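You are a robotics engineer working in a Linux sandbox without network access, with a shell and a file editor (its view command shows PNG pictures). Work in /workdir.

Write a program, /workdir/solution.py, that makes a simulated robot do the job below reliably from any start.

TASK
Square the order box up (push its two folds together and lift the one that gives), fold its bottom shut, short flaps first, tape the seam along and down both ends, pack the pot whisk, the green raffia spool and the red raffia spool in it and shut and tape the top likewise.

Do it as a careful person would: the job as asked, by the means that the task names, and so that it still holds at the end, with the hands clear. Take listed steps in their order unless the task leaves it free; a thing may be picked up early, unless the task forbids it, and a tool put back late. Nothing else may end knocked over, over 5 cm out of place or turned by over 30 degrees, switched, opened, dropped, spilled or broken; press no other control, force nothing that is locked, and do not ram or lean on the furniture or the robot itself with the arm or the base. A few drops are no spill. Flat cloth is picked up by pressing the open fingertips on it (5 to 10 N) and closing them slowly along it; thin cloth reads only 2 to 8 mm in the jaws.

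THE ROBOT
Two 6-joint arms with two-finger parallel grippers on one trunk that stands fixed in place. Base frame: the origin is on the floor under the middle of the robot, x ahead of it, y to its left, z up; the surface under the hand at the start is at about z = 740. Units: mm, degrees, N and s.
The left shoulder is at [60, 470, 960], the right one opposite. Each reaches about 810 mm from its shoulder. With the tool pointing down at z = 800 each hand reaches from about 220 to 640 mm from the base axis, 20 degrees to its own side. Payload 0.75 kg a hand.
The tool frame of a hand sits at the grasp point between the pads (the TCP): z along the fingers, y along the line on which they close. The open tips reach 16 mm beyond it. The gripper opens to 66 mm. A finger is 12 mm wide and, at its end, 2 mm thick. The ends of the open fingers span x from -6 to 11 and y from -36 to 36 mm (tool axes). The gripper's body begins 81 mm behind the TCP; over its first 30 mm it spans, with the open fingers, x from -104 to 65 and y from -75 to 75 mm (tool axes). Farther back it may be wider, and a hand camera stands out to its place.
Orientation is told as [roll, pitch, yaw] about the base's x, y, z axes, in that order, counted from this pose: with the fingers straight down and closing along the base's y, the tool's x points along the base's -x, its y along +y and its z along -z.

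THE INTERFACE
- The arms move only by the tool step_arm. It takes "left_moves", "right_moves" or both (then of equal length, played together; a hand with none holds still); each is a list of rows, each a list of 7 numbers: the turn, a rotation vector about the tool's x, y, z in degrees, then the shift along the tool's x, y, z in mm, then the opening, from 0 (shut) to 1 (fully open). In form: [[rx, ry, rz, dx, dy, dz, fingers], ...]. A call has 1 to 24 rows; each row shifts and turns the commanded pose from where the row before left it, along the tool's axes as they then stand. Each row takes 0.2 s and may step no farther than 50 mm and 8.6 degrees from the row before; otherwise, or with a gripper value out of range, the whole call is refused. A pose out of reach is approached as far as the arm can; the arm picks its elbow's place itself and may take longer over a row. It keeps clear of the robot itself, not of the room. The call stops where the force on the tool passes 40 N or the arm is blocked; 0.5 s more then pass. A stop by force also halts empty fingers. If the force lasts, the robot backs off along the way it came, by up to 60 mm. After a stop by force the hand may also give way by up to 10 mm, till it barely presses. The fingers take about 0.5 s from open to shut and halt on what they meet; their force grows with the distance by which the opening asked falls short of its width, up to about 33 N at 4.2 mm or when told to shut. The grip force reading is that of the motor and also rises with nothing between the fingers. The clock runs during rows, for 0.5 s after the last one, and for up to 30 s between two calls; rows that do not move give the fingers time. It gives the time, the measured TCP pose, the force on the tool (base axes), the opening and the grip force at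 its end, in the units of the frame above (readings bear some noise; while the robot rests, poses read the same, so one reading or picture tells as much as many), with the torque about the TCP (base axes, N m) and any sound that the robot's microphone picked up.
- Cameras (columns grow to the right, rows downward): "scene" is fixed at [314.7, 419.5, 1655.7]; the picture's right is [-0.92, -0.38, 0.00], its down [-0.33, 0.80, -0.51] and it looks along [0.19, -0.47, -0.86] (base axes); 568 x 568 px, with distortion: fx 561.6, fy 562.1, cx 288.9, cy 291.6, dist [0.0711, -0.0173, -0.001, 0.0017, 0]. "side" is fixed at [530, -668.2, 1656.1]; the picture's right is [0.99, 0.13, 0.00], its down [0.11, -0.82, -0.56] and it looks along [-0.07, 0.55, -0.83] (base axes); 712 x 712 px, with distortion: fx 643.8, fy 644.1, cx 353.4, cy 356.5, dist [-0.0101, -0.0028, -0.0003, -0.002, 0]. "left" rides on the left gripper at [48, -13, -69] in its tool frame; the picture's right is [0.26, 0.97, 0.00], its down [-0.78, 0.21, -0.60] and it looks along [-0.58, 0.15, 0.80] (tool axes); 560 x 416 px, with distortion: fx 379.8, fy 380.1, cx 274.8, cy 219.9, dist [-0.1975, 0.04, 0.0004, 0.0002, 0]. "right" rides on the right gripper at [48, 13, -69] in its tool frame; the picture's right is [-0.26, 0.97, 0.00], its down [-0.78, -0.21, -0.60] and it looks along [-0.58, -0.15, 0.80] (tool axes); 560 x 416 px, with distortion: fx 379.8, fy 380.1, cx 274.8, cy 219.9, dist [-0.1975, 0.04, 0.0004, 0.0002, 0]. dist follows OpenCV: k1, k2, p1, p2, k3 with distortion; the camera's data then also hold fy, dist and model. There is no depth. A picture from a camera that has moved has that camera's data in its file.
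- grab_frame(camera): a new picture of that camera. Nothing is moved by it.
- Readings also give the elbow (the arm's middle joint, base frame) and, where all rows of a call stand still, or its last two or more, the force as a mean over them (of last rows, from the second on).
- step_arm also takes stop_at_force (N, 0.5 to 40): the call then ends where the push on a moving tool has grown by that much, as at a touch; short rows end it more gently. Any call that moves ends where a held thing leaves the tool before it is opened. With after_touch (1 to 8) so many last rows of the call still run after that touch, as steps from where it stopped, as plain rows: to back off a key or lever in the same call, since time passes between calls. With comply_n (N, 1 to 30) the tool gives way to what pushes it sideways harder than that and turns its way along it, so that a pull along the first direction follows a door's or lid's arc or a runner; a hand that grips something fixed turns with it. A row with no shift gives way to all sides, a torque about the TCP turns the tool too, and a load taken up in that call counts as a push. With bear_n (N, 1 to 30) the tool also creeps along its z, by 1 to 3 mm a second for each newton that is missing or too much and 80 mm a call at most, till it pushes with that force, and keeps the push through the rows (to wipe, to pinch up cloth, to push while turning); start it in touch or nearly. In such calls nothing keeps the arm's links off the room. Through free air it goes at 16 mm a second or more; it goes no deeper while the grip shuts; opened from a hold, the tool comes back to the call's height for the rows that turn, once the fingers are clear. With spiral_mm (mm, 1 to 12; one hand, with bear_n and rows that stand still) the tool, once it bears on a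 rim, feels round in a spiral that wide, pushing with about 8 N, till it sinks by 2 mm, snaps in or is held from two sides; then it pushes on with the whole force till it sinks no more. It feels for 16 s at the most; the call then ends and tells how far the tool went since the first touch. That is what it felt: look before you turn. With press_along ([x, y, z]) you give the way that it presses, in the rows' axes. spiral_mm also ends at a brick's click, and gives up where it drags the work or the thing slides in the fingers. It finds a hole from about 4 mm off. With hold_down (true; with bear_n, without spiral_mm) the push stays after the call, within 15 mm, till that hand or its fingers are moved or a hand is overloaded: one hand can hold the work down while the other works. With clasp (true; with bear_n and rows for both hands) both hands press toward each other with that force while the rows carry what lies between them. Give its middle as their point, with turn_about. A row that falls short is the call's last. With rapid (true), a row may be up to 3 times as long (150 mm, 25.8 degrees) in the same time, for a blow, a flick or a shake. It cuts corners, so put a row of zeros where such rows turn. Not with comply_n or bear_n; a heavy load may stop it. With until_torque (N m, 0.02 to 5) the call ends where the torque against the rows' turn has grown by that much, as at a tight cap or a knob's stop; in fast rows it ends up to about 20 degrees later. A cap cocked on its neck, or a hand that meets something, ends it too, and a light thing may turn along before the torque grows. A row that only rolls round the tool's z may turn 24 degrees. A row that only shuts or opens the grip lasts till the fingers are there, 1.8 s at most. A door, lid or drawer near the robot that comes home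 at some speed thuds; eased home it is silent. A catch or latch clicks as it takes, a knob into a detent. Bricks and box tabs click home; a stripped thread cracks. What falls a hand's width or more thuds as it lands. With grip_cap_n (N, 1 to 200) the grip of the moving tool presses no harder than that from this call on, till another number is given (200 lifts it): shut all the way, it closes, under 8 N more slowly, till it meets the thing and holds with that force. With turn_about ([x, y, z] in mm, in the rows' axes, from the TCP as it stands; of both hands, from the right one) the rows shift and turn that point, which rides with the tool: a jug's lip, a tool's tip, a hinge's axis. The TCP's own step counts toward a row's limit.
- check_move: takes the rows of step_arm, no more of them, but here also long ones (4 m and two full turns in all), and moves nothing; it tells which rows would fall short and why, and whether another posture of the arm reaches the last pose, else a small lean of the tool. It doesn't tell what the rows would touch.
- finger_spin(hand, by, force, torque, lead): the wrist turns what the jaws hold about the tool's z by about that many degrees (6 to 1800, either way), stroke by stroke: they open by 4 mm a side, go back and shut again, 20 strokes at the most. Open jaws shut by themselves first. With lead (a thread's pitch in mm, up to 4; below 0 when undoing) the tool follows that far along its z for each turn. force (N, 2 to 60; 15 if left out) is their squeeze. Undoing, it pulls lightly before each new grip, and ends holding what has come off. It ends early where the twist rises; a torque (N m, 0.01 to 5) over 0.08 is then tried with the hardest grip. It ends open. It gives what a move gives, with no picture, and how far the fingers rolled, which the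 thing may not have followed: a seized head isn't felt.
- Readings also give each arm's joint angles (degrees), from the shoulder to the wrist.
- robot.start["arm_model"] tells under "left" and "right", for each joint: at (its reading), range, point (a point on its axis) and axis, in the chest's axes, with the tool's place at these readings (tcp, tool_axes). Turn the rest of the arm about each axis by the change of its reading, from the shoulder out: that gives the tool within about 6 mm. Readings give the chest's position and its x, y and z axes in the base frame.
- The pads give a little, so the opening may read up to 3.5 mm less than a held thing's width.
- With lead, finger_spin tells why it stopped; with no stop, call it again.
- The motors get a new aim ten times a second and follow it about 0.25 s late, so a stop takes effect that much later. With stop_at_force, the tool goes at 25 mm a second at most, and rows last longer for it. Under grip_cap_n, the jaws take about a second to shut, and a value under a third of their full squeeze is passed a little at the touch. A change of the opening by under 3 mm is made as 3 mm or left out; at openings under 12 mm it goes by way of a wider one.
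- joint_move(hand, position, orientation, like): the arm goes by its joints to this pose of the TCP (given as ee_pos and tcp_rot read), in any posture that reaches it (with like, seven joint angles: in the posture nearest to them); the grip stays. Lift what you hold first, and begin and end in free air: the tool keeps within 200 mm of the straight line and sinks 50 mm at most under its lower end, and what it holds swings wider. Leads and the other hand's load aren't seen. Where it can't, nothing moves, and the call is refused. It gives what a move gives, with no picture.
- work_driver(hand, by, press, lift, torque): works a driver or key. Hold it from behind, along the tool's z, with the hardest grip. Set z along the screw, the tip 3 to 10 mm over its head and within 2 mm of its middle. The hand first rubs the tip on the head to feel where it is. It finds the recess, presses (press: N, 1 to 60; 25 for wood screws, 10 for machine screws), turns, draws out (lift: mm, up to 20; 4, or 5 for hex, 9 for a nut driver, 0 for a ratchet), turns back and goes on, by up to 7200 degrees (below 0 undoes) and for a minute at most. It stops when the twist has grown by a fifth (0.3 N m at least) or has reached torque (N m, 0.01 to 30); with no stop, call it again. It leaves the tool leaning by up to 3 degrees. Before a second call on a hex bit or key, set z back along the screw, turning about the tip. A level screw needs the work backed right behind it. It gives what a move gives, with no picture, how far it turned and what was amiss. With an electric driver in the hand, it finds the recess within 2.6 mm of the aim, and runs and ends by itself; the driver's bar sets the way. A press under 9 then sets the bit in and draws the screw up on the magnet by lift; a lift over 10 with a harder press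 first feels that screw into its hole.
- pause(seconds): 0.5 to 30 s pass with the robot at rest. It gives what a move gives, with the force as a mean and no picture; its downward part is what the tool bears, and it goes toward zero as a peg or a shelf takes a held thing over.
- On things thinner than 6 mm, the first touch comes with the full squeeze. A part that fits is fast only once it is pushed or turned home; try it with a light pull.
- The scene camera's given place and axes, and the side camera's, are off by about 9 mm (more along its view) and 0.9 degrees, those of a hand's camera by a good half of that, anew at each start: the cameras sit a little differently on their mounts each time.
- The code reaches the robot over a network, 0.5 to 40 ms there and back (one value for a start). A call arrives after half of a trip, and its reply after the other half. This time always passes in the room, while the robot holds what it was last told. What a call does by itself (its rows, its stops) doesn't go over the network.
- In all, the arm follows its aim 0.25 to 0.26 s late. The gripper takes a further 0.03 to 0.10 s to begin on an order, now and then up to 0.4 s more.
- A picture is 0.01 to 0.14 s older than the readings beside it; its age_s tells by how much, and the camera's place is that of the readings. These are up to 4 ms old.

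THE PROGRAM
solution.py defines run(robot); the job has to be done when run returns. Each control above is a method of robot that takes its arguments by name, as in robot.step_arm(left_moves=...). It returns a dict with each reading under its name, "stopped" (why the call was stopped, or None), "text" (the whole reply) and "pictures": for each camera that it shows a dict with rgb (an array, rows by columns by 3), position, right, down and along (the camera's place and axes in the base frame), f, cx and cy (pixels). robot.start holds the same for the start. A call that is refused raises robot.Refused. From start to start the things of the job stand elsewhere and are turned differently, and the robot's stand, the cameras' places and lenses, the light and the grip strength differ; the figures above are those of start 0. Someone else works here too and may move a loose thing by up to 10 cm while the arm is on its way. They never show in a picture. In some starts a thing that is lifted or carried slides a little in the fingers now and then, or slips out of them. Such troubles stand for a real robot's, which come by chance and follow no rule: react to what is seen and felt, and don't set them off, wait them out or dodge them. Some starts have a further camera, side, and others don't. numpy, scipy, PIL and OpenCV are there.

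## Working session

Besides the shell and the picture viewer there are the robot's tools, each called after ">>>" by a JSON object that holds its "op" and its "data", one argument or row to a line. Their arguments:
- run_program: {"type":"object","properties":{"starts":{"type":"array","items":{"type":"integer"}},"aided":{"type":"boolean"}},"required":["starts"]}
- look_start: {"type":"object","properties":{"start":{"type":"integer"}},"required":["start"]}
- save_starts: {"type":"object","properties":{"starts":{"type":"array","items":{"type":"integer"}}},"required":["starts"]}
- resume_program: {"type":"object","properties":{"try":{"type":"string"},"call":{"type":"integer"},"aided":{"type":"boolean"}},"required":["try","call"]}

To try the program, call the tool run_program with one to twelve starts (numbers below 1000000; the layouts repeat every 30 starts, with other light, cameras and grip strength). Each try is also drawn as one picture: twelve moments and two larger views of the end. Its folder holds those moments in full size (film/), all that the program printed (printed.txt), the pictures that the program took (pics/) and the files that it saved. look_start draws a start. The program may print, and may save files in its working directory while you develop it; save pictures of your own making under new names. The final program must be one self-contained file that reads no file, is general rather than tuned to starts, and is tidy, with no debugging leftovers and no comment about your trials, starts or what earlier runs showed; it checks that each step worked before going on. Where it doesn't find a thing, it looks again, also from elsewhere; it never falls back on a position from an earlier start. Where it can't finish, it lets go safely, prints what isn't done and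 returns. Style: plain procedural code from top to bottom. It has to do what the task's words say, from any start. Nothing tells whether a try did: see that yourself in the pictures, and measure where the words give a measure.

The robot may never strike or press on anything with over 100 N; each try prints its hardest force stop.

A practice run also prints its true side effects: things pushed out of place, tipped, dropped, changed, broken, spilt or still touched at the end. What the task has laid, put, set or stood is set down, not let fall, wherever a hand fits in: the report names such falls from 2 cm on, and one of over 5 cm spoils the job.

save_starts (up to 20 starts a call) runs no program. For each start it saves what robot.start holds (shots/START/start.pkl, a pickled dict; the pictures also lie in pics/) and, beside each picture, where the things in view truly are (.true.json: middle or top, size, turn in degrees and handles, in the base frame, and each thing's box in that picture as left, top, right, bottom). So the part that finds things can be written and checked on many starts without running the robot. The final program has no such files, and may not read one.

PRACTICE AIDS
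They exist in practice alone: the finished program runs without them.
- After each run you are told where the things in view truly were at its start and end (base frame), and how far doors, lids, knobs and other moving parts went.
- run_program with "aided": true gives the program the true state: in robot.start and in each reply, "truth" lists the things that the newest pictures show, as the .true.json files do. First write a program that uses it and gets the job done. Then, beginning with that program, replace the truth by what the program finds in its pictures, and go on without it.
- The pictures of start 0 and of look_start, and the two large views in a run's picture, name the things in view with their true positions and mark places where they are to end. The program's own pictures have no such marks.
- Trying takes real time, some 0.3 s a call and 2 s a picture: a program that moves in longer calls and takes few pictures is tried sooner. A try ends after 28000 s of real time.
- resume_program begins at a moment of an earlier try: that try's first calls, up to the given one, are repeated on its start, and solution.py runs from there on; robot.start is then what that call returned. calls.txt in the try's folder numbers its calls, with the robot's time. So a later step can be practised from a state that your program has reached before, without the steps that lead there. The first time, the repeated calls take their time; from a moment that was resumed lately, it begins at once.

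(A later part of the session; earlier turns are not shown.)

>>> {"op": "run_program", "data": {
  "starts": [126,130,131,132,133,134,135,136,137,138,139]
}}

```text
start 126: the program ran to its end; ended at 876 s after 495 calls; force stops 0; side effects: none; picture: runs/117_start126/film.png
truly, at the start (base frame, mm): order box middle [425.0, -85.0, 742.0], turned -90.0 degrees; pot whisk middle [478.0, 112.0, 764.0], turned -99.0 degrees; order box inside top [370.0, -85.0, 818.0], turned -90.0 degrees; green raffia spool middle [341.0, 249.0, 768.0], turned -45.0 degrees; red raffia spool middle [601.0, 241.0, 768.0], turned -105.0 degrees; order box front bottom flap middle [326.0, -85.0, 742.0], turned to 0.0 degrees (shut 90.0, open 0.0); order box left bottom flap middle [330.0, -22.0, 748.0], turned to 0.0 degrees (shut 90.0, open 0.0); order box left wall middle [425.0, -22.0, 748.0], turned to 2.0 degrees (shut 90.0, open 0.0); order box back bottom flap middle [326.0, -235.0, 751.0], turned to 0.0 degrees (shut 90.0, open 0.0); order box back wall middle [425.0, -235.0, 751.0], turned to 178.0 degrees (shut 90.0, open 0.0); order box left top flap middle [520.0, -22.0, 748.0], turned to 0.0 degrees (shut 90.0, open 0.0); order box front top flap middle [524.0, -85.0, 742.0], turned to 0.0 degrees (shut 90.0, open 0.0); order box right bottom flap middle [330.0, -298.0, 744.0], turned to -0.0 degrees (shut 90.0, open 0.0); order box right wall middle [425.0, -298.0, 744.0], turned to 2.0 degrees (shut 90.0, open 0.0); order box back top flap middle [524.0, -235.0, 751.0], turned to 0.0 degrees (shut 90.0, open 0.0); order box right top flap middle [520.0, -298.0, 744.0], turned to -0.0 degrees (shut 90.0, open 0.0)
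truly, at the end (base frame, mm): order box middle [446.0, -91.0, 802.0], turned -47.0 degrees; pot whisk middle [384.0, -152.0, 772.0], turned -137.0 degrees; order box inside top [390.0, -143.0, 748.0], turned -47.0 degrees; green raffia spool middle [396.0, -82.0, 773.0], turned 24.0 degrees; red raffia spool middle [446.0, -146.0, 773.0], turned -42.0 degrees; red tape gun middle [444.0, -502.0, 769.0], turned 13.0 degrees; order box right top flap middle [459.0, -221.0, 859.0], turned to 90.0 degrees (shut 90.0, open 0.0); order box back top flap middle [366.0, -174.0, 863.0], turned to 90.1 degrees (shut 90.0, open 0.0); order box right wall middle [486.0, -248.0, 802.0], turned to 87.4 degrees (shut 90.0, open 0.0); order box back wall middle [337.0, -200.0, 802.0], turned to 92.6 degrees (shut 90.0, open 0.0); order box left top flap middle [325.0, -70.0, 859.0], turned to 90.0 degrees (shut 90.0, open 0.0); order box front top flap middle [418.0, -117.0, 863.0], turned to 90.3 degrees (shut 90.0, open 0.0); order box left wall middle [298.0, -43.0, 802.0], turned to 87.4 degrees (shut 90.0, open 0.0); order box back bottom flap middle [366.0, -174.0, 742.0], turned to 90.0 degrees (shut 90.0, open 0.0)
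truly, parts that move: order box front bottom flap turns from 90 (shut) to 0 (open) degrees: 0 at the start, 0 to 90.4 on the way, 90 at the end; order box left bottom flap turns from 90 (shut) to 0 (open) degrees: 0 at the start, -12.5 to 155.3 on the way, 89.7 at the end; order box left wall turns from 90 (shut) to 0 (open) degrees: 2 at the start, 2 to 135 on the way, 87.4 at the end; order box back bottom flap turns from 90 (shut) to 0 (open) degrees: 0 at the start, -15.6 to 90.4 on the way, 90 at the end; order box back wall turns from 90 (shut) to 0 (open) degrees: 178 at the start, 45 to 178 on the way, 92.6 at the end; order box left top flap turns from 90 (shut) to 0 (open) degrees: 0 at the start, -12.3 to 146.4 on the way, 90 at the end; order box front top flap turns from 90 (shut) to 0 (open) degrees: 0 at the start, -68.4 to 90.3 on the way, 90.3 at the end; order box right bottom flap turns from 90 (shut) to 0 (open) degrees: -0 at the start, -12.4 to 156.3 on the way, 89.7 at the end
Done: squaring the box up
Done: shutting and taping its bottom
Done: packing the pot whisk
Done: packing the green raffia spool
Done: packing the red raffia spool
Done: shutting and taping its top

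start 130: the program ran to its end; ended at 886 s after 476 calls; force stops 0; side effects: none; picture: runs/117_start130/film.png
truly, at the start (base frame, mm): order box middle [475.0, -135.0, 742.0], turned -90.0 degrees; pot whisk middle [382.0, 158.0, 764.0], turned 151.0 degrees; order box inside top [420.0, -135.0, 818.0], turned -90.0 degrees; green raffia spool middle [630.0, 189.0, 768.0], turned -150.0 degrees; red raffia spool middle [559.0, 273.0, 768.0], turned -26.0 degrees; order box left bottom flap middle [380.0, -72.0, 748.0], turned to 0.0 degrees (shut 90.0, open 0.0); order box front bottom flap middle [376.0, -135.0, 742.0], turned to 0.0 degrees (shut 90.0, open 0.0); order box left wall middle [475.0, -72.0, 748.0], turned to 2.0 degrees (shut 90.0, open 0.0); order box back bottom flap middle [376.0, -285.0, 751.0], turned to 0.0 degrees (shut 90.0, open 0.0); order box back wall middle [475.0, -285.0, 751.0], turned to 178.0 degrees (shut 90.0, open 0.0); order box left top flap middle [570.0, -72.0, 748.0], turned to 0.0 degrees (shut 90.0, open 0.0); order box front top flap middle [574.0, -135.0, 742.0], turned to 0.0 degrees (shut 90.0, open 0.0); order box right bottom flap middle [380.0, -348.0, 744.0], turned to -0.0 degrees (shut 90.0, open 0.0); order box right wall middle [475.0, -348.0, 744.0], turned to 2.0 degrees (shut 90.0, open 0.0); order box back top flap middle [574.0, -285.0, 751.0], turned to 0.0 degrees (shut 90.0, open 0.0); order box right top flap middle [570.0, -348.0, 744.0], turned to -0.0 degrees (shut 90.0, open 0.0)
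truly, at the end (base frame, mm): order box middle [434.0, -87.0, 802.0], turned -46.0 degrees; pot whisk middle [373.0, -161.0, 772.0], turned 43.0 degrees; order box inside top [378.0, -140.0, 748.0], turned -46.0 degrees; green raffia spool middle [384.0, -76.0, 773.0], turned -61.0 degrees; red raffia spool middle [429.0, -148.0, 773.0], turned 37.0 degrees; red tape gun middle [493.0, -551.0, 769.0], turned 12.0 degrees; order box right top flap middle [449.0, -216.0, 859.0], turned to 90.0 degrees (shut 90.0, open 0.0); order box back top flap middle [354.0, -171.0, 863.0], turned to 90.1 degrees (shut 90.0, open 0.0); order box right wall middle [476.0, -243.0, 802.0], turned to 87.8 degrees (shut 90.0, open 0.0); order box back wall middle [326.0, -197.0, 802.0], turned to 92.2 degrees (shut 90.0, open 0.0); order box left top flap middle [311.0, -68.0, 859.0], turned to 90.0 degrees (shut 90.0, open 0.0); order box left wall middle [284.0, -41.0, 802.0], turned to 87.8 degrees (shut 90.0, open 0.0); order box front top flap middle [406.0, -113.0, 863.0], turned to 90.3 degrees (shut 90.0, open 0.0); order box right bottom flap middle [449.0, -216.0, 745.0], turned to 89.7 degrees (shut 90.0, open 0.0); order box back bottom flap middle [354.0, -171.0, 742.0], turned to 90.0 degrees (shut 90.0, open 0.0)
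truly, parts that move: order box left bottom flap turns from 90 (shut) to 0 (open) degrees: 0 at the start, -11.4 to 155.2 on the way, 89.7 at the end; order box front bottom flap turns from 90 (shut) to 0 (open) degrees: 0 at the start, 0 to 90.4 on the way, 90 at the end; order box left wall turns from 90 (shut) to 0 (open) degrees: 2 at the start, 2 to 135 on the way, 87.8 at the end; order box back bottom flap turns from 90 (shut) to 0 (open) degrees: 0 at the start, -13.7 to 90.4 on the way, 90 at the end; order box back wall turns from 90 (shut) to 0 (open) degrees: 178 at the start, 45 to 178 on the way, 92.2 at the end; order box left top flap turns from 90 (shut) to 0 (open) degrees: 0 at the start, -11.6 to 149.7 on the way, 90 at the end; order box front top flap turns from 90 (shut) to 0 (open) degrees: 0 at the start, -68.6 to 90.3 on the way, 90.3 at the end; order box right bottom flap turns from 90 (shut) to 0 (open) degrees: -0 at the start, -11.4 to 157 on the way, 89.7 at the end
Done: squaring the box up
Done: shutting and taping its bottom
Done: packing the pot whisk
Done: packing the green raffia spool
Done: packing the red raffia spool
Done: shutting and taping its top

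start 131: the program ran to its end; ended at 916 s after 505 calls; force stops 0; side effects: none; picture: runs/117_start131/film.png
truly, at the start (base frame, mm): order box middle [458.0, -164.0, 742.0], turned -64.0 degrees; pot whisk middle [383.0, 57.0, 764.0], turned -76.0 degrees; order box inside top [409.0, -187.0, 818.0], turned -64.0 degrees; green raffia spool middle [451.0, 203.0, 768.0], turned 40.0 degrees; red raffia spool middle [581.0, 151.0, 768.0], turned 23.0 degrees; order box left bottom flap middle [345.0, -148.0, 748.0], turned to 0.0 degrees (shut 90.0, open 0.0); order box front bottom flap middle [369.0, -206.0, 742.0], turned to 0.0 degrees (shut 90.0, open 0.0); order box left wall middle [431.0, -107.0, 748.0], turned to 2.0 degrees (shut 90.0, open 0.0); order box back bottom flap middle [434.0, -342.0, 751.0], turned to 0.0 degrees (shut 90.0, open 0.0); order box back wall middle [523.0, -299.0, 751.0], turned to 178.0 degrees (shut 90.0, open 0.0); order box left top flap middle [517.0, -66.0, 748.0], turned to 0.0 degrees (shut 90.0, open 0.0); order box front top flap middle [547.0, -121.0, 742.0], turned to 0.0 degrees (shut 90.0, open 0.0); order box right bottom flap middle [464.0, -396.0, 744.0], turned to -0.0 degrees (shut 90.0, open 0.0); order box back top flap middle [612.0, -256.0, 751.0], turned to 0.0 degrees (shut 90.0, open 0.0); order box right wall middle [550.0, -356.0, 744.0], turned to 2.0 degrees (shut 90.0, open 0.0); order box right top flap middle [635.0, -314.0, 744.0], turned to -0.0 degrees (shut 90.0, open 0.0)
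truly, at the end (base frame, mm): order box middle [433.0, -84.0, 802.0], turned -49.0 degrees; pot whisk middle [361.0, -169.0, 772.0], turned -135.0 degrees; order box inside top [375.0, -134.0, 748.0], turned -49.0 degrees; green raffia spool middle [370.0, -97.0, 772.0], turned 109.0 degrees; red raffia spool middle [429.0, -147.0, 774.0], turned 99.0 degrees; order box right top flap middle [442.0, -214.0, 859.0], turned to 90.5 degrees (shut 90.0, open 0.0); order box back top flap middle [350.0, -164.0, 863.0], turned to 90.1 degrees (shut 90.0, open 0.0); order box right wall middle [468.0, -242.0, 802.0], turned to 87.6 degrees (shut 90.0, open 0.0); red tape gun middle [539.0, -616.0, 769.0], turned -3.0 degrees; order box back wall middle [321.0, -189.0, 802.0], turned to 92.4 degrees (shut 90.0, open 0.0); order box left top flap middle [312.0, -59.0, 858.0], turned to 92.0 degrees (shut 90.0, open 0.0); order box left wall middle [285.0, -31.0, 802.0], turned to 87.6 degrees (shut 90.0, open 0.0); order box front top flap middle [404.0, -109.0, 863.0], turned to 90.4 degrees (shut 90.0, open 0.0)
truly, parts that move: order box left bottom flap turns from 90 (shut) to 0 (open) degrees: 0 at the start, -11.5 to 154.2 on the way, 89.7 at the end; order box front bottom flap turns from 90 (shut) to 0 (open) degrees: 0 at the start, 0 to 90.4 on the way, 90 at the end; order box left wall turns from 90 (shut) to 0 (open) degrees: 2 at the start, 2 to 135 on the way, 87.6 at the end; order box back bottom flap turns from 90 (shut) to 0 (open) degrees: 0 at the start, -14 to 90.4 on the way, 90 at the end; order box back wall turns from 90 (shut) to 0 (open) degrees: 178 at the start, 45 to 178 on the way, 92.4 at the end; order box left top flap turns from 90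 (shut) to 0 (open) degrees: 0 at the start, -12.1 to 153.9 on the way, 92 at the end; order box front top flap turns from 90 (shut) to 0 (open) degrees: 0 at the start, -66.5 to 90.4 on the way, 90.4 at the end; order box right bottom flap turns from 90 (shut) to 0 (open) degrees: -0 at the start, -11.7 to 157.4 on the way, 89.7 at the end
Done: squaring the box up
Done: shutting and taping its bottom
Done: packing the pot whisk
Done: packing the green raffia spool
Done: packing the red raffia spool
Done: shutting and taping its top

start 132: the program ran to its end; ended at 863 s after 480 calls; force stops 0; side effects: none; picture: runs/117_start132/film.png
truly, at the start (base frame, mm): order box middle [425.0, -135.0, 742.0], turned -90.0 degrees; pot whisk middle [443.0, 80.0, 764.0], turned -90.0 degrees; order box inside top [370.0, -135.0, 818.0], turned -90.0 degrees; green raffia spool middle [340.0, 206.0, 768.0], turned -114.0 degrees; red raffia spool middle [574.0, 199.0, 768.0], turned -153.0 degrees; order box left bottom flap middle [330.0, -72.0, 748.0], turned to 0.0 degrees (shut 90.0, open 0.0); order box front bottom flap middle [326.0, -135.0, 742.0], turned to 0.0 degrees (shut 90.0, open 0.0); order box left wall middle [425.0, -72.0, 748.0], turned to 2.0 degrees (shut 90.0, open 0.0); order box back bottom flap middle [326.0, -285.0, 751.0], turned to 0.0 degrees (shut 90.0, open 0.0); order box back wall middle [425.0, -285.0, 751.0], turned to 178.0 degrees (shut 90.0, open 0.0); order box left top flap middle [520.0, -72.0, 748.0], turned to 0.0 degrees (shut 90.0, open 0.0); order box front top flap middle [524.0, -135.0, 742.0], turned to 0.0 degrees (shut 90.0, open 0.0); order box right bottom flap middle [330.0, -348.0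, 744.0], turned to -0.0 degrees (shut 90.0, open 0.0); order box back top flap middle [524.0, -285.0, 751.0], turned to 0.0 degrees (shut 90.0, open 0.0); order box right wall middle [425.0, -348.0, 744.0], turned to 2.0 degrees (shut 90.0, open 0.0); order box right top flap middle [520.0, -348.0, 744.0], turned to -0.0 degrees (shut 90.0, open 0.0)
truly, at the end (base frame, mm): order box middle [440.0, -89.0, 802.0], turned -48.0 degrees; pot whisk middle [372.0, -171.0, 772.0], turned -137.0 degrees; order box inside top [384.0, -141.0, 748.0], turned -48.0 degrees; green raffia spool middle [376.0, -85.0, 774.0], turned -27.0 degrees; red raffia spool middle [432.0, -150.0, 773.0], turned -90.0 degrees; red tape gun middle [445.0, -552.0, 769.0], turned 13.0 degrees; order box back top flap middle [359.0, -172.0, 863.0], turned to 89.4 degrees (shut 90.0, open 0.0); order box right wall middle [480.0, -246.0, 802.0], turned to 87.5 degrees (shut 90.0, open 0.0); order box back wall middle [331.0, -198.0, 802.0], turned to 92.5 degrees (shut 90.0, open 0.0); order box left top flap middle [318.0, -68.0, 858.0], turned to 91.4 degrees (shut 90.0, open 0.0); order box left wall middle [291.0, -41.0, 802.0], turned to 87.5 degrees (shut 90.0, open 0.0); order box front top flap middle [412.0, -115.0, 863.0], turned to 90.3 degrees (shut 90.0, open 0.0)
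truly, parts that move: order box left bottom flap turns from 90 (shut) to 0 (open) degrees: 0 at the start, -10.8 to 154.8 on the way, 89.7 at the end; order box front bottom flap turns from 90 (shut) to 0 (open) degrees: 0 at the start, 0 to 90.4 on the way, 90 at the end; order box left wall turns from 90 (shut) to 0 (open) degrees: 2 at the start, 2 to 135 on the way, 87.5 at the end; order box back bottom flap turns from 90 (shut) to 0 (open) degrees: 0 at the start, -13.5 to 90.4 on the way, 90 at the end; order box back wall turns from 90 (shut) to 0 (open) degrees: 178 at the start, 45 to 178 on the way, 92.5 at the end; order box left top flap turns from 90 (shut) to 0 (open) degrees: 0 at the start, -12.4 to 153.6 on the way, 91.4 at the end; order box front top flap turns from 90 (shut) to 0 (open) degrees: 0 at the start, -66.9 to 90.3 on the way, 90.3 at the end; order box right bottom flap turns from 90 (shut) to 0 (open) degrees: -0 at the start, -11.2 to 157.1 on the way, 89.7 at the end
Done: squaring the box up
Done: shutting and taping its bottom
Done: packing the pot whisk
Done: packing the green raffia spool
Done: packing the red raffia spool
Done: shutting and taping its top

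start 133: the program ran to its end; ended at 900 s after 507 calls; force stops 0; side effects: none; picture: runs/117_start133/film.png
truly, at the start (base frame, mm): order box middle [465.0, -161.0, 742.0], turned -89.0 degrees; pot whisk middle [532.0, 70.0, 764.0], turned -76.0 degrees; order box inside top [410.0, -162.0, 818.0], turned -89.0 degrees; green raffia spool middle [391.0, 210.0, 768.0], turned 2.0 degrees; red raffia spool middle [322.0, 134.0, 768.0], turned 141.0 degrees; order box left bottom flap middle [369.0, -100.0, 748.0], turned to 0.0 degrees (shut 90.0, open 0.0); order box front bottom flap middle [366.0, -162.0, 742.0], turned to 0.0 degrees (shut 90.0, open 0.0); order box left wall middle [464.0, -98.0, 748.0], turned to 2.0 degrees (shut 90.0, open 0.0); order box back bottom flap middle [368.0, -312.0, 751.0], turned to 0.0 degrees (shut 90.0, open 0.0); order box back wall middle [467.0, -311.0, 751.0], turned to 178.0 degrees (shut 90.0, open 0.0); order box left top flap middle [559.0, -97.0, 748.0], turned to 0.0 degrees (shut 90.0, open 0.0); order box right bottom flap middle [373.0, -375.0, 744.0], turned to -0.0 degrees (shut 90.0, open 0.0); order box front top flap middle [564.0, -159.0, 742.0], turned to 0.0 degrees (shut 90.0, open 0.0); order box right wall middle [468.0, -374.0, 744.0], turned to 2.0 degrees (shut 90.0, open 0.0); order box back top flap middle [566.0, -309.0, 751.0], turned to 0.0 degrees (shut 90.0, open 0.0); order box right top flap middle [563.0, -372.0, 744.0], turned to -0.0 degrees (shut 90.0, open 0.0)
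truly, at the end (base frame, mm): order box middle [446.0, -99.0, 802.0], turned -49.0 degrees; pot whisk middle [384.0, -166.0, 772.0], turned -138.0 degrees; order box inside top [388.0, -150.0, 748.0], turned -49.0 degrees; green raffia spool middle [395.0, -91.0, 773.0], turned 73.0 degrees; red raffia spool middle [443.0, -157.0, 773.0], turned -154.0 degrees; red tape gun middle [439.0, -548.0, 769.0], turned 12.0 degrees; order box right top flap middle [455.0, -229.0, 859.0], turned to 90.1 degrees (shut 90.0, open 0.0); order box back top flap middle [363.0, -180.0, 863.0], turned to 90.1 degrees (shut 90.0, open 0.0); order box right wall middle [481.0, -257.0, 802.0], turned to 87.4 degrees (shut 90.0, open 0.0); order box back wall middle [334.0, -205.0, 802.0], turned to 92.6 degrees (shut 90.0, open 0.0); order box front top flap middle [417.0, -124.0, 863.0], turned to 90.3 degrees (shut 90.0, open 0.0); order box left top flap middle [325.0, -75.0, 858.0], turned to 91.3 degrees (shut 90.0, open 0.0); order box right bottom flap middle [455.0, -229.0, 745.0], turned to 89.7 degrees (shut 90.0, open 0.0); order box left wall middle [298.0, -47.0, 802.0], turned to 87.4 degrees (shut 90.0, open 0.0); order box back bottom flap middle [363.0, -180.0, 742.0], turned to 90.0 degrees (shut 90.0, open 0.0)
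truly, parts that move: order box left bottom flap turns from 90 (shut) to 0 (open) degrees: 0 at the start, -11.5 to 153.2 on the way, 89.7 at the end; order box front bottom flap turns from 90 (shut) to 0 (open) degrees: 0 at the start, 0 to 90.4 on the way, 90 at the end; order box left wall turns from 90 (shut) to 0 (open) degrees: 2 at the start, 2 to 135 on the way, 87.4 at the end; order box back bottom flap turns from 90 (shut) to 0 (open) degrees: 0 at the start, -13.7 to 90.4 on the way, 90 at the end; order box back wall turns from 90 (shut) to 0 (open) degrees: 178 at the start, 45 to 178 on the way, 92.6 at the end; order box left top flap turns from 90 (shut) to 0 (open) degrees: 0 at the start, -11.2 to 153.6 on the way, 91.3 at the end; order box right bottom flap turns from 90 (shut) to 0 (open) degrees: -0 at the start, -11.8 to 156.3 on the way, 89.7 at the end; order box front top flap turns from 90 (shut) to 0 (open) degrees: 0 at the start, -65.4 to 90.3 on the way, 90.3 at the end
carry: a held thing has slipped out of the fingers
Done: squaring the box up
Done: shutting and taping its bottom
Done: packing the pot whisk
Done: packing the green raffia spool
Done: packing the red raffia spool
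Done: shutting and taping its top

start 134: the program ran to its end; ended at 798 s after 441 calls; force stops 0; side effects: none; picture: runs/117_start134/film.png
truly, at the start (base frame, mm): order box middle [435.0, -99.0, 742.0], turned -72.0 degrees; pot whisk middle [460.0, 153.0, 764.0], turned 104.0 degrees; order box inside top [383.0, -116.0, 818.0], turned -72.0 degrees; green raffia spool middle [552.0, 282.0, 768.0], turned -25.0 degrees; red raffia spool middle [416.0, 258.0, 768.0], turned -125.0 degrees; order box left bottom flap middle [325.0, -69.0, 748.0], turned to 0.0 degrees (shut 90.0, open 0.0); order box front bottom flap middle [341.0, -130.0, 742.0], turned to 0.0 degrees (shut 90.0, open 0.0); order box left wall middle [415.0, -40.0, 748.0], turned to 2.0 degrees (shut 90.0, open 0.0); order box back bottom flap middle [388.0, -272.0, 751.0], turned to 0.0 degrees (shut 90.0, open 0.0); order box left top flap middle [505.0, -10.0, 748.0], turned to 0.0 degrees (shut 90.0, open 0.0); order box back wall middle [482.0, -241.0, 751.0], turned to 178.0 degrees (shut 90.0, open 0.0); order box front top flap middle [529.0, -68.0, 742.0], turned to 0.0 degrees (shut 90.0, open 0.0); order box right bottom flap middle [411.0, -331.0, 744.0], turned to -0.0 degrees (shut 90.0, open 0.0); order box right wall middle [502.0, -301.0, 744.0], turned to 2.0 degrees (shut 90.0, open 0.0); order box back top flap middle [576.0, -210.0, 751.0], turned to 0.0 degrees (shut 90.0, open 0.0); leaflet middle [753.0, 145.0, 873.0], turned -79.0 degrees
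truly, at the end (base frame, mm): order box middle [442.0, -78.0, 802.0], turned -46.0 degrees; pot whisk middle [375.0, -157.0, 772.0], turned 47.0 degrees; order box inside top [387.0, -131.0, 748.0], turned -46.0 degrees; green raffia spool middle [370.0, -80.0, 774.0], turned 40.0 degrees; red raffia spool middle [446.0, -132.0, 773.0], turned -51.0 degrees; red tape gun middle [430.0, -512.0, 769.0], turned 3.0 degrees; order box right top flap middle [457.0, -206.0, 859.0], turned to 90.0 degrees (shut 90.0, open 0.0); order box back top flap middle [361.0, -160.0, 863.0], turned to 90.0 degrees (shut 90.0, open 0.0); order box right wall middle [484.0, -233.0, 802.0], turned to 88.8 degrees (shut 90.0, open 0.0); order box back wall middle [333.0, -187.0, 802.0], turned to 91.2 degrees (shut 90.0, open 0.0); order box left top flap middle [318.0, -59.0, 859.0], turned to 90.0 degrees (shut 90.0, open 0.0); order box left wall middle [291.0, -32.0, 802.0], turned to 88.8 degrees (shut 90.0, open 0.0); order box front top flap middle [414.0, -105.0, 863.0], turned to 90.3 degrees (shut 90.0, open 0.0)
truly, parts that move: order box left bottom flap turns from 90 (shut) to 0 (open) degrees: 0 at the start, -11.1 to 155.4 on the way, 89.7 at the end; order box front bottom flap turns from 90 (shut) to 0 (open) degrees: 0 at the start, 0 to 90.6 on the way, 90 at the end; order box left wall turns from 90 (shut) to 0 (open) degrees: 2 at the start, 2 to 135 on the way, 88.8 at the end; order box back bottom flap turns from 90 (shut) to 0 (open) degrees: 0 at the start, -14.5 to 90.5 on the way, 90 at the end; order box left top flap turns from 90 (shut) to 0 (open) degrees: 0 at the start, -12.2 to 149 on the way, 90 at the end; order box back wall turns from 90 (shut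) to 0 (open) degrees: 178 at the start, 45 to 178 on the way, 91.2 at the end; order box front top flap turns from 90 (shut) to 0 (open) degrees: 0 at the start, -69.2 to 90.3 on the way, 90.3 at the end; order box right bottom flap turns from 90 (shut) to 0 (open) degrees: -0 at the start, -11 to 156.8 on the way, 89.8 at the end
Done: squaring the box up
Done: shutting and taping its bottom
Done: packing the pot whisk
Done: packing the green raffia spool
Done: packing the red raffia spool
Done: shutting and taping its top

start 135: the program ran to its end; ended at 1045 s after 575 calls; force stops 0; side effects: none; picture: runs/117_start135/film.png
truly, at the start (base frame, mm): order box middle [425.0, -185.0, 742.0], turned -90.0 degrees; pot whisk middle [443.0, 30.0, 764.0], turned -90.0 degrees; order box inside top [370.0, -185.0, 818.0], turned -90.0 degrees; green raffia spool middle [457.0, 211.0, 768.0], turned 2.0 degrees; red raffia spool middle [383.0, 145.0, 768.0], turned 60.0 degrees; order box left wall middle [425.0, -122.0, 748.0], turned to 2.0 degrees (shut 90.0, open 0.0); order box front bottom flap middle [326.0, -185.0, 742.0], turned to 0.0 degrees (shut 90.0, open 0.0); order box front top flap middle [524.0, -185.0, 742.0], turned to 0.0 degrees (shut 90.0, open 0.0); order box back wall middle [425.0, -335.0, 751.0], turned to 178.0 degrees (shut 90.0, open 0.0); order box left bottom flap middle [330.0, -122.0, 748.0], turned to 0.0 degrees (shut 90.0, open 0.0); order box left top flap middle [520.0, -122.0, 748.0], turned to 0.0 degrees (shut 90.0, open 0.0); order box back bottom flap middle [326.0, -335.0, 751.0], turned to 0.0 degrees (shut 90.0, open 0.0); order box back top flap middle [524.0, -335.0, 751.0],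 turned to 0.0 degrees (shut 90.0, open 0.0); order box right wall middle [425.0, -398.0, 744.0], turned to 2.0 degrees (shut 90.0, open 0.0); order box right bottom flap middle [330.0, -398.0, 744.0], turned to -0.0 degrees (shut 90.0, open 0.0); order box right top flap middle [520.0, -398.0, 744.0], turned to -0.0 degrees (shut 90.0, open 0.0)
truly, at the end (base frame, mm): order box middle [442.0, -86.0, 802.0], turned -49.0 degrees; pot whisk middle [380.0, -157.0, 772.0], turned -139.0 degrees; order box inside top [384.0, -136.0, 748.0], turned -49.0 degrees; green raffia spool middle [381.0, -78.0, 774.0], turned 67.0 degrees; red raffia spool middle [448.0, -138.0, 773.0], turned 130.0 degrees; order box right top flap middle [451.0, -215.0, 859.0], turned to 90.2 degrees (shut 90.0, open 0.0); red tape gun middle [456.0, -602.0, 769.0], turned 10.0 degrees; order box back top flap middle [358.0, -166.0, 863.0], turned to 90.2 degrees (shut 90.0, open 0.0); order box right wall middle [477.0, -243.0, 802.0], turned to 87.8 degrees (shut 90.0, open 0.0); order box back wall middle [330.0, -191.0, 802.0], turned to 92.2 degrees (shut 90.0, open 0.0); order box left top flap middle [320.0, -61.0, 858.0], turned to 91.1 degrees (shut 90.0, open 0.0); order box left wall middle [294.0, -34.0, 802.0], turned to 87.8 degrees (shut 90.0, open 0.0); order box front top flap middle [413.0, -111.0, 863.0], turned to 90.3 degrees (shut 90.0, open 0.0)
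truly, parts that move: order box left wall turns from 90 (shut) to 0 (open) degrees: 2 at the start, 2 to 135 on the way, 87.8 at the end; order box front bottom flap turns from 90 (shut) to 0 (open) degrees: 0 at the start, 0 to 90.5 on the way, 90 at the end; order box front top flap turns from 90 (shut) to 0 (open) degrees: 0 at the start, -69.7 to 90.4 on the way, 90.3 at the end; order box back wall turns from 90 (shut) to 0 (open) degrees: 178 at the start, 45 to 178 on the way, 92.2 at the end; order box left bottom flap turns from 90 (shut) to 0 (open) degrees: 0 at the start, -11.5 to 155.7 on the way, 89.7 at the end; order box left top flap turns from 90 (shut) to 0 (open) degrees: 0 at the start, -11.7 to 153.6 on the way, 91.1 at the end; order box back bottom flap turns from 90 (shut) to 0 (open) degrees: 0 at the start, -13.3 to 90.5 on the way, 90 at the end; order box back top flap turns from 90 (shut) to 0 (open) degrees: 0 at the start, -68.9 to 90.4 on the way, 90.2 at the end
Done: squaring the box up
Done: shutting and taping its bottom
Done: packing the pot whisk
Done: packing the green raffia spool
Done: packing the red raffia spool
The seam is not yet taped all along.
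Done: shutting and taping its top

start 136: the program ran to its end; ended at 1227 s after 671 calls; force stops 0; side effects: none; picture: runs/117_start136/film.png
truly, at the start (base frame, mm): order box middle [437.0, -208.0, 742.0], turned -102.0 degrees; pot whisk middle [393.0, 94.0, 764.0], turned 178.0 degrees; order box inside top [384.0, -197.0, 818.0], turned -102.0 degrees; green raffia spool middle [556.0, 105.0, 768.0], turned 98.0 degrees; red raffia spool middle [320.0, 120.0, 768.0], turned -92.0 degrees; order box back wall middle [405.0, -355.0, 751.0], turned to 178.0 degrees (shut 90.0, open 0.0); order box back bottom flap middle [308.0, -333.0, 751.0], turned to 0.0 degrees (shut 90.0, open 0.0); order box back top flap middle [501.0, -376.0, 751.0], turned to 0.0 degrees (shut 90.0, open 0.0); order box front bottom flap middle [340.0, -187.0, 742.0], turned to 0.0 degrees (shut 90.0, open 0.0); order box left wall middle [450.0, -147.0, 748.0], turned to 2.0 degrees (shut 90.0, open 0.0); order box front top flap middle [533.0, -229.0, 742.0], turned to 0.0 degrees (shut 90.0, open 0.0); order box right wall middle [391.0, -416.0, 744.0], turned to 2.0 degrees (shut 90.0, open 0.0); order box left bottom flap middle [358.0, -127.0, 748.0], turned to 0.0 degrees (shut 90.0, open 0.0); order box left top flap middle [543.0, -167.0, 748.0], turned to 0.0 degrees (shut 90.0, open 0.0); order box right bottom flap middle [299.0, -395.0, 744.0], turned to -0.0 degrees (shut 90.0, open 0.0); order box right top flap middle [484.0, -436.0, 744.0], turned to -0.0 degrees (shut 90.0, open 0.0)
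truly, at the end (base frame, mm): order box middle [437.0, -94.0, 802.0], turned -48.0 degrees; pot whisk middle [382.0, -156.0, 772.0], turned 46.0 degrees; order box inside top [379.0, -145.0, 748.0], turned -48.0 degrees; green raffia spool middle [384.0, -87.0, 773.0], turned 161.0 degrees; red raffia spool middle [440.0, -148.0, 773.0], turned -21.0 degrees; order box right top flap middle [448.0, -224.0, 859.0], turned to 90.0 degrees (shut 90.0, open 0.0); order box back top flap middle [355.0, -175.0, 863.0], turned to 90.1 degrees (shut 90.0, open 0.0); order box right wall middle [474.0, -251.0, 802.0], turned to 87.4 degrees (shut 90.0, open 0.0); order box back wall middle [326.0, -201.0, 802.0], turned to 92.6 degrees (shut 90.0, open 0.0); order box left top flap middle [315.0, -71.0, 859.0], turned to 90.0 degrees (shut 90.0, open 0.0); red tape gun middle [562.0, -612.0, 769.0], turned 5.0 degrees; order box front top flap middle [408.0, -119.0, 863.0], turned to 90.3 degrees (shut 90.0, open 0.0); order box left wall middle [289.0, -43.0, 802.0], turned to 87.4 degrees (shut 90.0, open 0.0); order box back bottom flap middle [355.0, -175.0, 742.0], turned to 90.0 degrees (shut 90.0, open 0.0)
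truly, parts that move: order box back wall turns from 90 (shut) to 0 (open) degrees: 178 at the start, 45 to 178 on the way, 92.6 at the end; order box back bottom flap turns from 90 (shut) to 0 (open) degrees: 0 at the start, -13.6 to 90.4 on the way, 90 at the end; order box back top flap turns from 90 (shut) to 0 (open) degrees: 0 at the start, -66.2 to 90.3 on the way, 90.1 at the end; order box front bottom flap turns from 90 (shut) to 0 (open) degrees: 0 at the start, 0 to 90.4 on the way, 90 at the end; order box left wall turns from 90 (shut) to 0 (open) degrees: 2 at the start, 2 to 135 on the way, 87.4 at the end; order box front top flap turns from 90 (shut) to 0 (open) degrees: 0 at the start, -67.7 to 90.3 on the way, 90.3 at the end; order box right wall turns from 90 (shut) to 0 (open) degrees: 2 at the start, 2 to 135 on the way, 87.4 at the end; order box left bottom flap turns from 90 (shut) to 0 (open) degrees: 0 at the start, -12.3 to 155.1 on the way, 89.7 at the end
Done: squaring the box up
The seam is not yet taped all along.
The seam is not yet taped all along.
Done: shutting and taping its bottom
Done: packing the pot whisk
Done: packing the green raffia spool
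Done: packing the red raffia spool
Done: shutting and taping its top

start 137: the program ran to its end; ended at 873 s after 495 calls; force stops 1, the hardest at 45 N; side effects: none; picture: runs/117_start137/film.png
truly, at the start (base frame, mm): order box middle [425.0, -85.0, 742.0], turned -90.0 degrees; pot whisk middle [477.0, 95.0, 764.0], turned -90.0 degrees; order box inside top [370.0, -85.0, 818.0], turned -90.0 degrees; green raffia spool middle [321.0, 227.0, 768.0], turned -19.0 degrees; red raffia spool middle [437.0, 285.0, 768.0], turned 179.0 degrees; order box left bottom flap middle [330.0, -22.0, 748.0], turned to 0.0 degrees (shut 90.0, open 0.0); order box front bottom flap middle [326.0, -85.0, 742.0], turned to 0.0 degrees (shut 90.0, open 0.0); order box left wall middle [425.0, -22.0, 748.0], turned to 2.0 degrees (shut 90.0, open 0.0); order box back bottom flap middle [326.0, -235.0, 751.0], turned to 0.0 degrees (shut 90.0, open 0.0); order box back wall middle [425.0, -235.0, 751.0], turned to 178.0 degrees (shut 90.0, open 0.0); order box left top flap middle [520.0, -22.0, 748.0], turned to 0.0 degrees (shut 90.0, open 0.0); order box front top flap middle [524.0, -85.0, 742.0], turned to 0.0 degrees (shut 90.0, open 0.0); order box right bottom flap middle [330.0, -298.0, 744.0], turned to -0.0 degrees (shut 90.0, open 0.0); order box back top flap middle [524.0, -235.0, 751.0], turned to 0.0 degrees (shut 90.0, open 0.0); order box right wall middle [425.0, -298.0, 744.0], turned to 2.0 degrees (shut 90.0, open 0.0); order box right top flap middle [520.0, -298.0, 744.0], turned to -0.0 degrees (shut 90.0, open 0.0)
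truly, at the end (base frame, mm): order box middle [437.0, -98.0, 802.0], turned -50.0 degrees; pot whisk middle [380.0, -168.0, 772.0], turned -137.0 degrees; order box inside top [379.0, -147.0, 748.0], turned -50.0 degrees; green raffia spool middle [386.0, -99.0, 771.0], turned 54.0 degrees; red raffia spool middle [440.0, -158.0, 774.0], turned -120.0 degrees; red tape gun middle [451.0, -498.0, 769.0], turned 13.0 degrees; order box right top flap middle [445.0, -228.0, 859.0], turned to 90.1 degrees (shut 90.0, open 0.0); order box back top flap middle [353.0, -177.0, 864.0], turned to 88.3 degrees (shut 90.0, open 0.0); order box right wall middle [471.0, -256.0, 802.0], turned to 87.5 degrees (shut 90.0, open 0.0); order box back wall middle [324.0, -202.0, 802.0], turned to 92.5 degrees (shut 90.0, open 0.0); order box left top flap middle [316.0, -72.0, 858.0], turned to 91.5 degrees (shut 90.0, open 0.0); order box front top flap middle [408.0, -122.0, 863.0], turned to 90.3 degrees (shut 90.0, open 0.0); order box right bottom flap middle [445.0, -228.0, 745.0], turned to 89.7 degrees (shut 90.0, open 0.0); order box left wall middle [290.0, -44.0, 802.0], turned to 87.5 degrees (shut 90.0, open 0.0)
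truly, parts that move: order box left bottom flap turns from 90 (shut) to 0 (open) degrees: 0 at the start, -11.7 to 153.8 on the way, 89.7 at the end; order box front bottom flap turns from 90 (shut) to 0 (open) degrees: 0 at the start, 0 to 90.4 on the way, 90 at the end; order box left wall turns from 90 (shut) to 0 (open) degrees: 2 at the start, 2 to 135 on the way, 87.5 at the end; order box back bottom flap turns from 90 (shut) to 0 (open) degrees: 0 at the start, -12.4 to 90.4 on the way, 90 at the end; order box back wall turns from 90 (shut) to 0 (open) degrees: 178 at the start, 45 to 178 on the way, 92.5 at the end; order box left top flap turns from 90 (shut) to 0 (open) degrees: 0 at the start, -13.3 to 153.8 on the way, 91.5 at the end; order box front top flap turns from 90 (shut) to 0 (open) degrees: 0 at the start, -69.5 to 90.4 on the way, 90.3 at the end; order box right bottom flap turns from 90 (shut) to 0 (open) degrees: -0 at the start, -12.1 to 156.3 on the way, 89.7 at the end
Done: squaring the box up
Done: shutting and taping its bottom
Done: packing the pot whisk
Done: packing the green raffia spool
Done: packing the red raffia spool
Done: shutting and taping its top

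start 138: the program ran to its end; ended at 1792 s after 976 calls; force stops 1, the hardest at 40 N; side effects: none; picture: runs/117_start138/film.png
truly, at the start (base frame, mm): order box middle [436.0, -108.0, 742.0], turned -62.0 degrees; pot whisk middle [463.0, 170.0, 764.0], turned -97.0 degrees; order box inside top [387.0, -134.0, 818.0], turned -62.0 degrees; green raffia spool middle [468.0, 328.0, 768.0], turned 128.0 degrees; red raffia spool middle [677.0, 214.0, 768.0], turned -115.0 degrees; order box left top flap middle [491.0, -9.0, 748.0], turned to 0.0 degrees (shut 90.0, open 0.0); order box left wall middle [407.0, -53.0, 748.0], turned to 2.0 degrees (shut 90.0, open 0.0); order box left bottom flap middle [323.0, -97.0, 748.0], turned to 0.0 degrees (shut 90.0, open 0.0); order box front bottom flap middle [348.0, -154.0, 742.0], turned to 0.0 degrees (shut 90.0, open 0.0); order box front top flap middle [523.0, -62.0, 742.0], turned to 0.0 degrees (shut 90.0, open 0.0); order box back bottom flap middle [418.0, -287.0, 751.0], turned to 0.0 degrees (shut 90.0, open 0.0); order box back wall middle [505.0, -241.0, 751.0], turned to 178.0 degrees (shut 90.0, open 0.0)
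truly, at the end (base frame, mm): order box middle [463.0, -73.0, 802.0], turned -50.0 degrees; pot whisk middle [372.0, -158.0, 771.0], turned 131.0 degrees; order box inside top [405.0, -122.0, 748.0], turned -50.0 degrees; green raffia spool middle [395.0, -65.0, 774.0], turned -173.0 degrees; red raffia spool middle [456.0, -123.0, 772.0], turned -74.0 degrees; order box back top flap middle [378.0, -151.0, 863.0], turned to 90.2 degrees (shut 90.0, open 0.0); order box left top flap middle [341.0, -46.0, 859.0], turned to 90.8 degrees (shut 90.0, open 0.0); order box back wall middle [349.0, -175.0, 802.0], turned to 91.8 degrees (shut 90.0, open 0.0); order box right top flap middle [471.0, -202.0, 859.0], turned to 90.3 degrees (shut 90.0, open 0.0); order box front top flap middle [434.0, -97.0, 863.0], turned to 90.3 degrees (shut 90.0, open 0.0); order box left wall middle [316.0, -18.0, 802.0], turned to 88.2 degrees (shut 90.0, open 0.0); order box right wall middle [496.0, -230.0, 802.0], turned to 88.2 degrees (shut 90.0, open 0.0); order box back bottom flap middle [378.0, -151.0, 742.0], turned to 90.0 degrees (shut 90.0, open 0.0); order box left bottom flap middle [341.0, -46.0, 745.0], turned to 89.7 degrees (shut 90.0, open 0.0); order box right bottom flap middle [471.0, -202.0, 745.0], turned to 89.7 degrees (shut 90.0, open 0.0); order box front bottom flap middle [434.0, -97.0, 742.0], turned to 90.0 degrees (shut 90.0, open 0.0)
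truly, parts that move: order box left top flap turns from 90 (shut) to 0 (open) degrees: 0 at the start, -11 to 153.5 on the way, 90.8 at the end; order box left wall turns from 90 (shut) to 0 (open) degrees: 2 at the start, 2 to 135 on the way, 88.2 at the end; order box left bottom flap turns from 90 (shut) to 0 (open) degrees: 0 at the start, -11.9 to 152.8 on the way, 89.7 at the end; order box front bottom flap turns from 90 (shut) to 0 (open) degrees: 0 at the start, 0 to 90.5 on the way, 90 at the end; order box front top flap turns from 90 (shut) to 0 (open) degrees: 0 at the start, -69.1 to 90.4 on the way, 90.3 at the end; order box back bottom flap turns from 90 (shut) to 0 (open) degrees: 0 at the start, -14.1 to 90.4 on the way, 90 at the end; order box back wall turns from 90 (shut) to 0 (open) degrees: 178 at the start, 45 to 178 on the way, 91.8 at the end; order box right bottom flap turns from 90 (shut) to 0 (open) degrees: -0 at the start, -12.4 to 156.7 on the way, 89.7 at the end
Done: squaring the box up
Done: shutting and taping its bottom
Done: packing the pot whisk
Done: packing the green raffia spool
Done: packing the red raffia spool
The seam is not yet taped all along.
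The seam is not yet taped all along.
The seam is not yet taped all along.
The seam is not yet taped all along.
The seam is not yet taped all along.
The seam is not yet taped all along.
Stopped: the seam can't be taped. Not done: shutting and taping its top.

start 139: the program ran to its end; ended at 820 s after 448 calls; force stops 0; side effects: none; picture: runs/117_start139/film.png
truly, at the start (base frame, mm): order box middle [383.0, -88.0, 742.0], turned -78.0 degrees; pot whisk middle [457.0, 151.0, 764.0], turned -98.0 degrees; order box inside top [329.0, -100.0, 818.0], turned -78.0 degrees; green raffia spool middle [409.0, 374.0, 768.0], turned -174.0 degrees; red raffia spool middle [501.0, 277.0, 768.0], turned 117.0 degrees; order box left wall middle [370.0, -27.0, 748.0], turned to 2.0 degrees (shut 90.0, open 0.0); order box left bottom flap middle [277.0, -47.0, 748.0], turned to 0.0 degrees (shut 90.0, open 0.0); order box front bottom flap middle [286.0, -109.0, 742.0], turned to 0.0 degrees (shut 90.0, open 0.0); order box left top flap middle [463.0, -7.0, 748.0], turned to 0.0 degrees (shut 90.0, open 0.0); order box front top flap middle [479.0, -68.0, 742.0], turned to 0.0 degrees (shut 90.0, open 0.0); order box back wall middle [414.0, -235.0, 751.0], turned to 178.0 degrees (shut 90.0, open 0.0); order box back bottom flap middle [317.0, -255.0, 751.0], turned to 0.0 degrees (shut 90.0, open 0.0); order box back top flap middle [510.0, -214.0, 751.0], turned to 0.0 degrees (shut 90.0, open 0.0); order box right wall middle [427.0, -296.0, 744.0], turned to 2.0 degrees (shut 90.0, open 0.0); order box right bottom flap middle [334.0, -316.0, 744.0], turned to -0.0 degrees (shut 90.0, open 0.0); order box right top flap middle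 [520.0, -277.0, 744.0], turned to -0.0 degrees (shut 90.0, open 0.0)
truly, at the end (base frame, mm): order box middle [444.0, -94.0, 802.0], turned -48.0 degrees; pot whisk middle [376.0, -166.0, 772.0], turned -136.0 degrees; order box inside top [387.0, -146.0, 748.0], turned -48.0 degrees; red tape gun middle [428.0, -492.0, 769.0], turned 28.0 degrees; order box right top flap middle [455.0, -224.0, 859.0], turned to 90.0 degrees (shut 90.0, open 0.0); order box back top flap middle [361.0, -175.0, 863.0], turned to 90.1 degrees (shut 90.0, open 0.0); order box right wall middle [481.0, -251.0, 802.0], turned to 88.0 degrees (shut 90.0, open 0.0); order box back wall middle [333.0, -201.0, 802.0], turned to 92.0 degrees (shut 90.0, open 0.0); order box front top flap middle [415.0, -120.0, 863.0], turned to 90.3 degrees (shut 90.0, open 0.0); order box left top flap middle [322.0, -71.0, 859.0], turned to 90.0 degrees (shut 90.0, open 0.0); order box right bottom flap middle [455.0, -224.0, 745.0], turned to 89.7 degrees (shut 90.0, open 0.0); order box left wall middle [295.0, -44.0, 802.0], turned to 88.0 degrees (shut 90.0, open 0.0); order box back bottom flap middle [361.0, -175.0, 742.0], turned to 90.0 degrees (shut 90.0, open 0.0)
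truly, parts that move: order box left wall turns from 90 (shut) to 0 (open) degrees: 2 at the start, 2 to 135 on the way, 88 at the end; order box left bottom flap turns from 90 (shut) to 0 (open) degrees: 0 at the start, -12 to 154 on the way, 89.7 at the end; order box front bottom flap turns from 90 (shut) to 0 (open) degrees: 0 at the start, 0 to 90.4 on the way, 90 at the end; order box left top flap turns from 90 (shut) to 0 (open) degrees: 0 at the start, -11 to 152.6 on the way, 90 at the end; order box front top flap turns from 90 (shut) to 0 (open) degrees: 0 at the start, -68 to 90.3 on the way, 90.3 at the end; order box back wall turns from 90 (shut) to 0 (open) degrees: 178 at the start, 45 to 178 on the way, 92 at the end; order box back bottom flap turns from 90 (shut) to 0 (open) degrees: 0 at the start, -14.4 to 90.5 on the way, 90 at the end; order box back top flap turns from 90 (shut) to 0 (open) degrees: 0 at the start, -68.9 to 90.3 on the way, 90.1 at the end
Done: squaring the box up
Done: shutting and taping its bottom
Done: packing the pot whisk
Done: packing the green raffia spool
Done: packing the red raffia spool
Done: shutting and taping its top
```

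```bash
cd /workdir; ./E 117_130 117_131 117_132 117_133 117_134; cp v/a.png v/b.png; ./E 117_135 117_136 117_137 117_138 117_139
```

```text
/workdir/runs/117_start135 [295, 527, 619]
/workdir/runs/117_start136 [294, 391, 488, 715]
/workdir/runs/117_start138 [290, 530, 627, 727, 830, 925, 1019]
```

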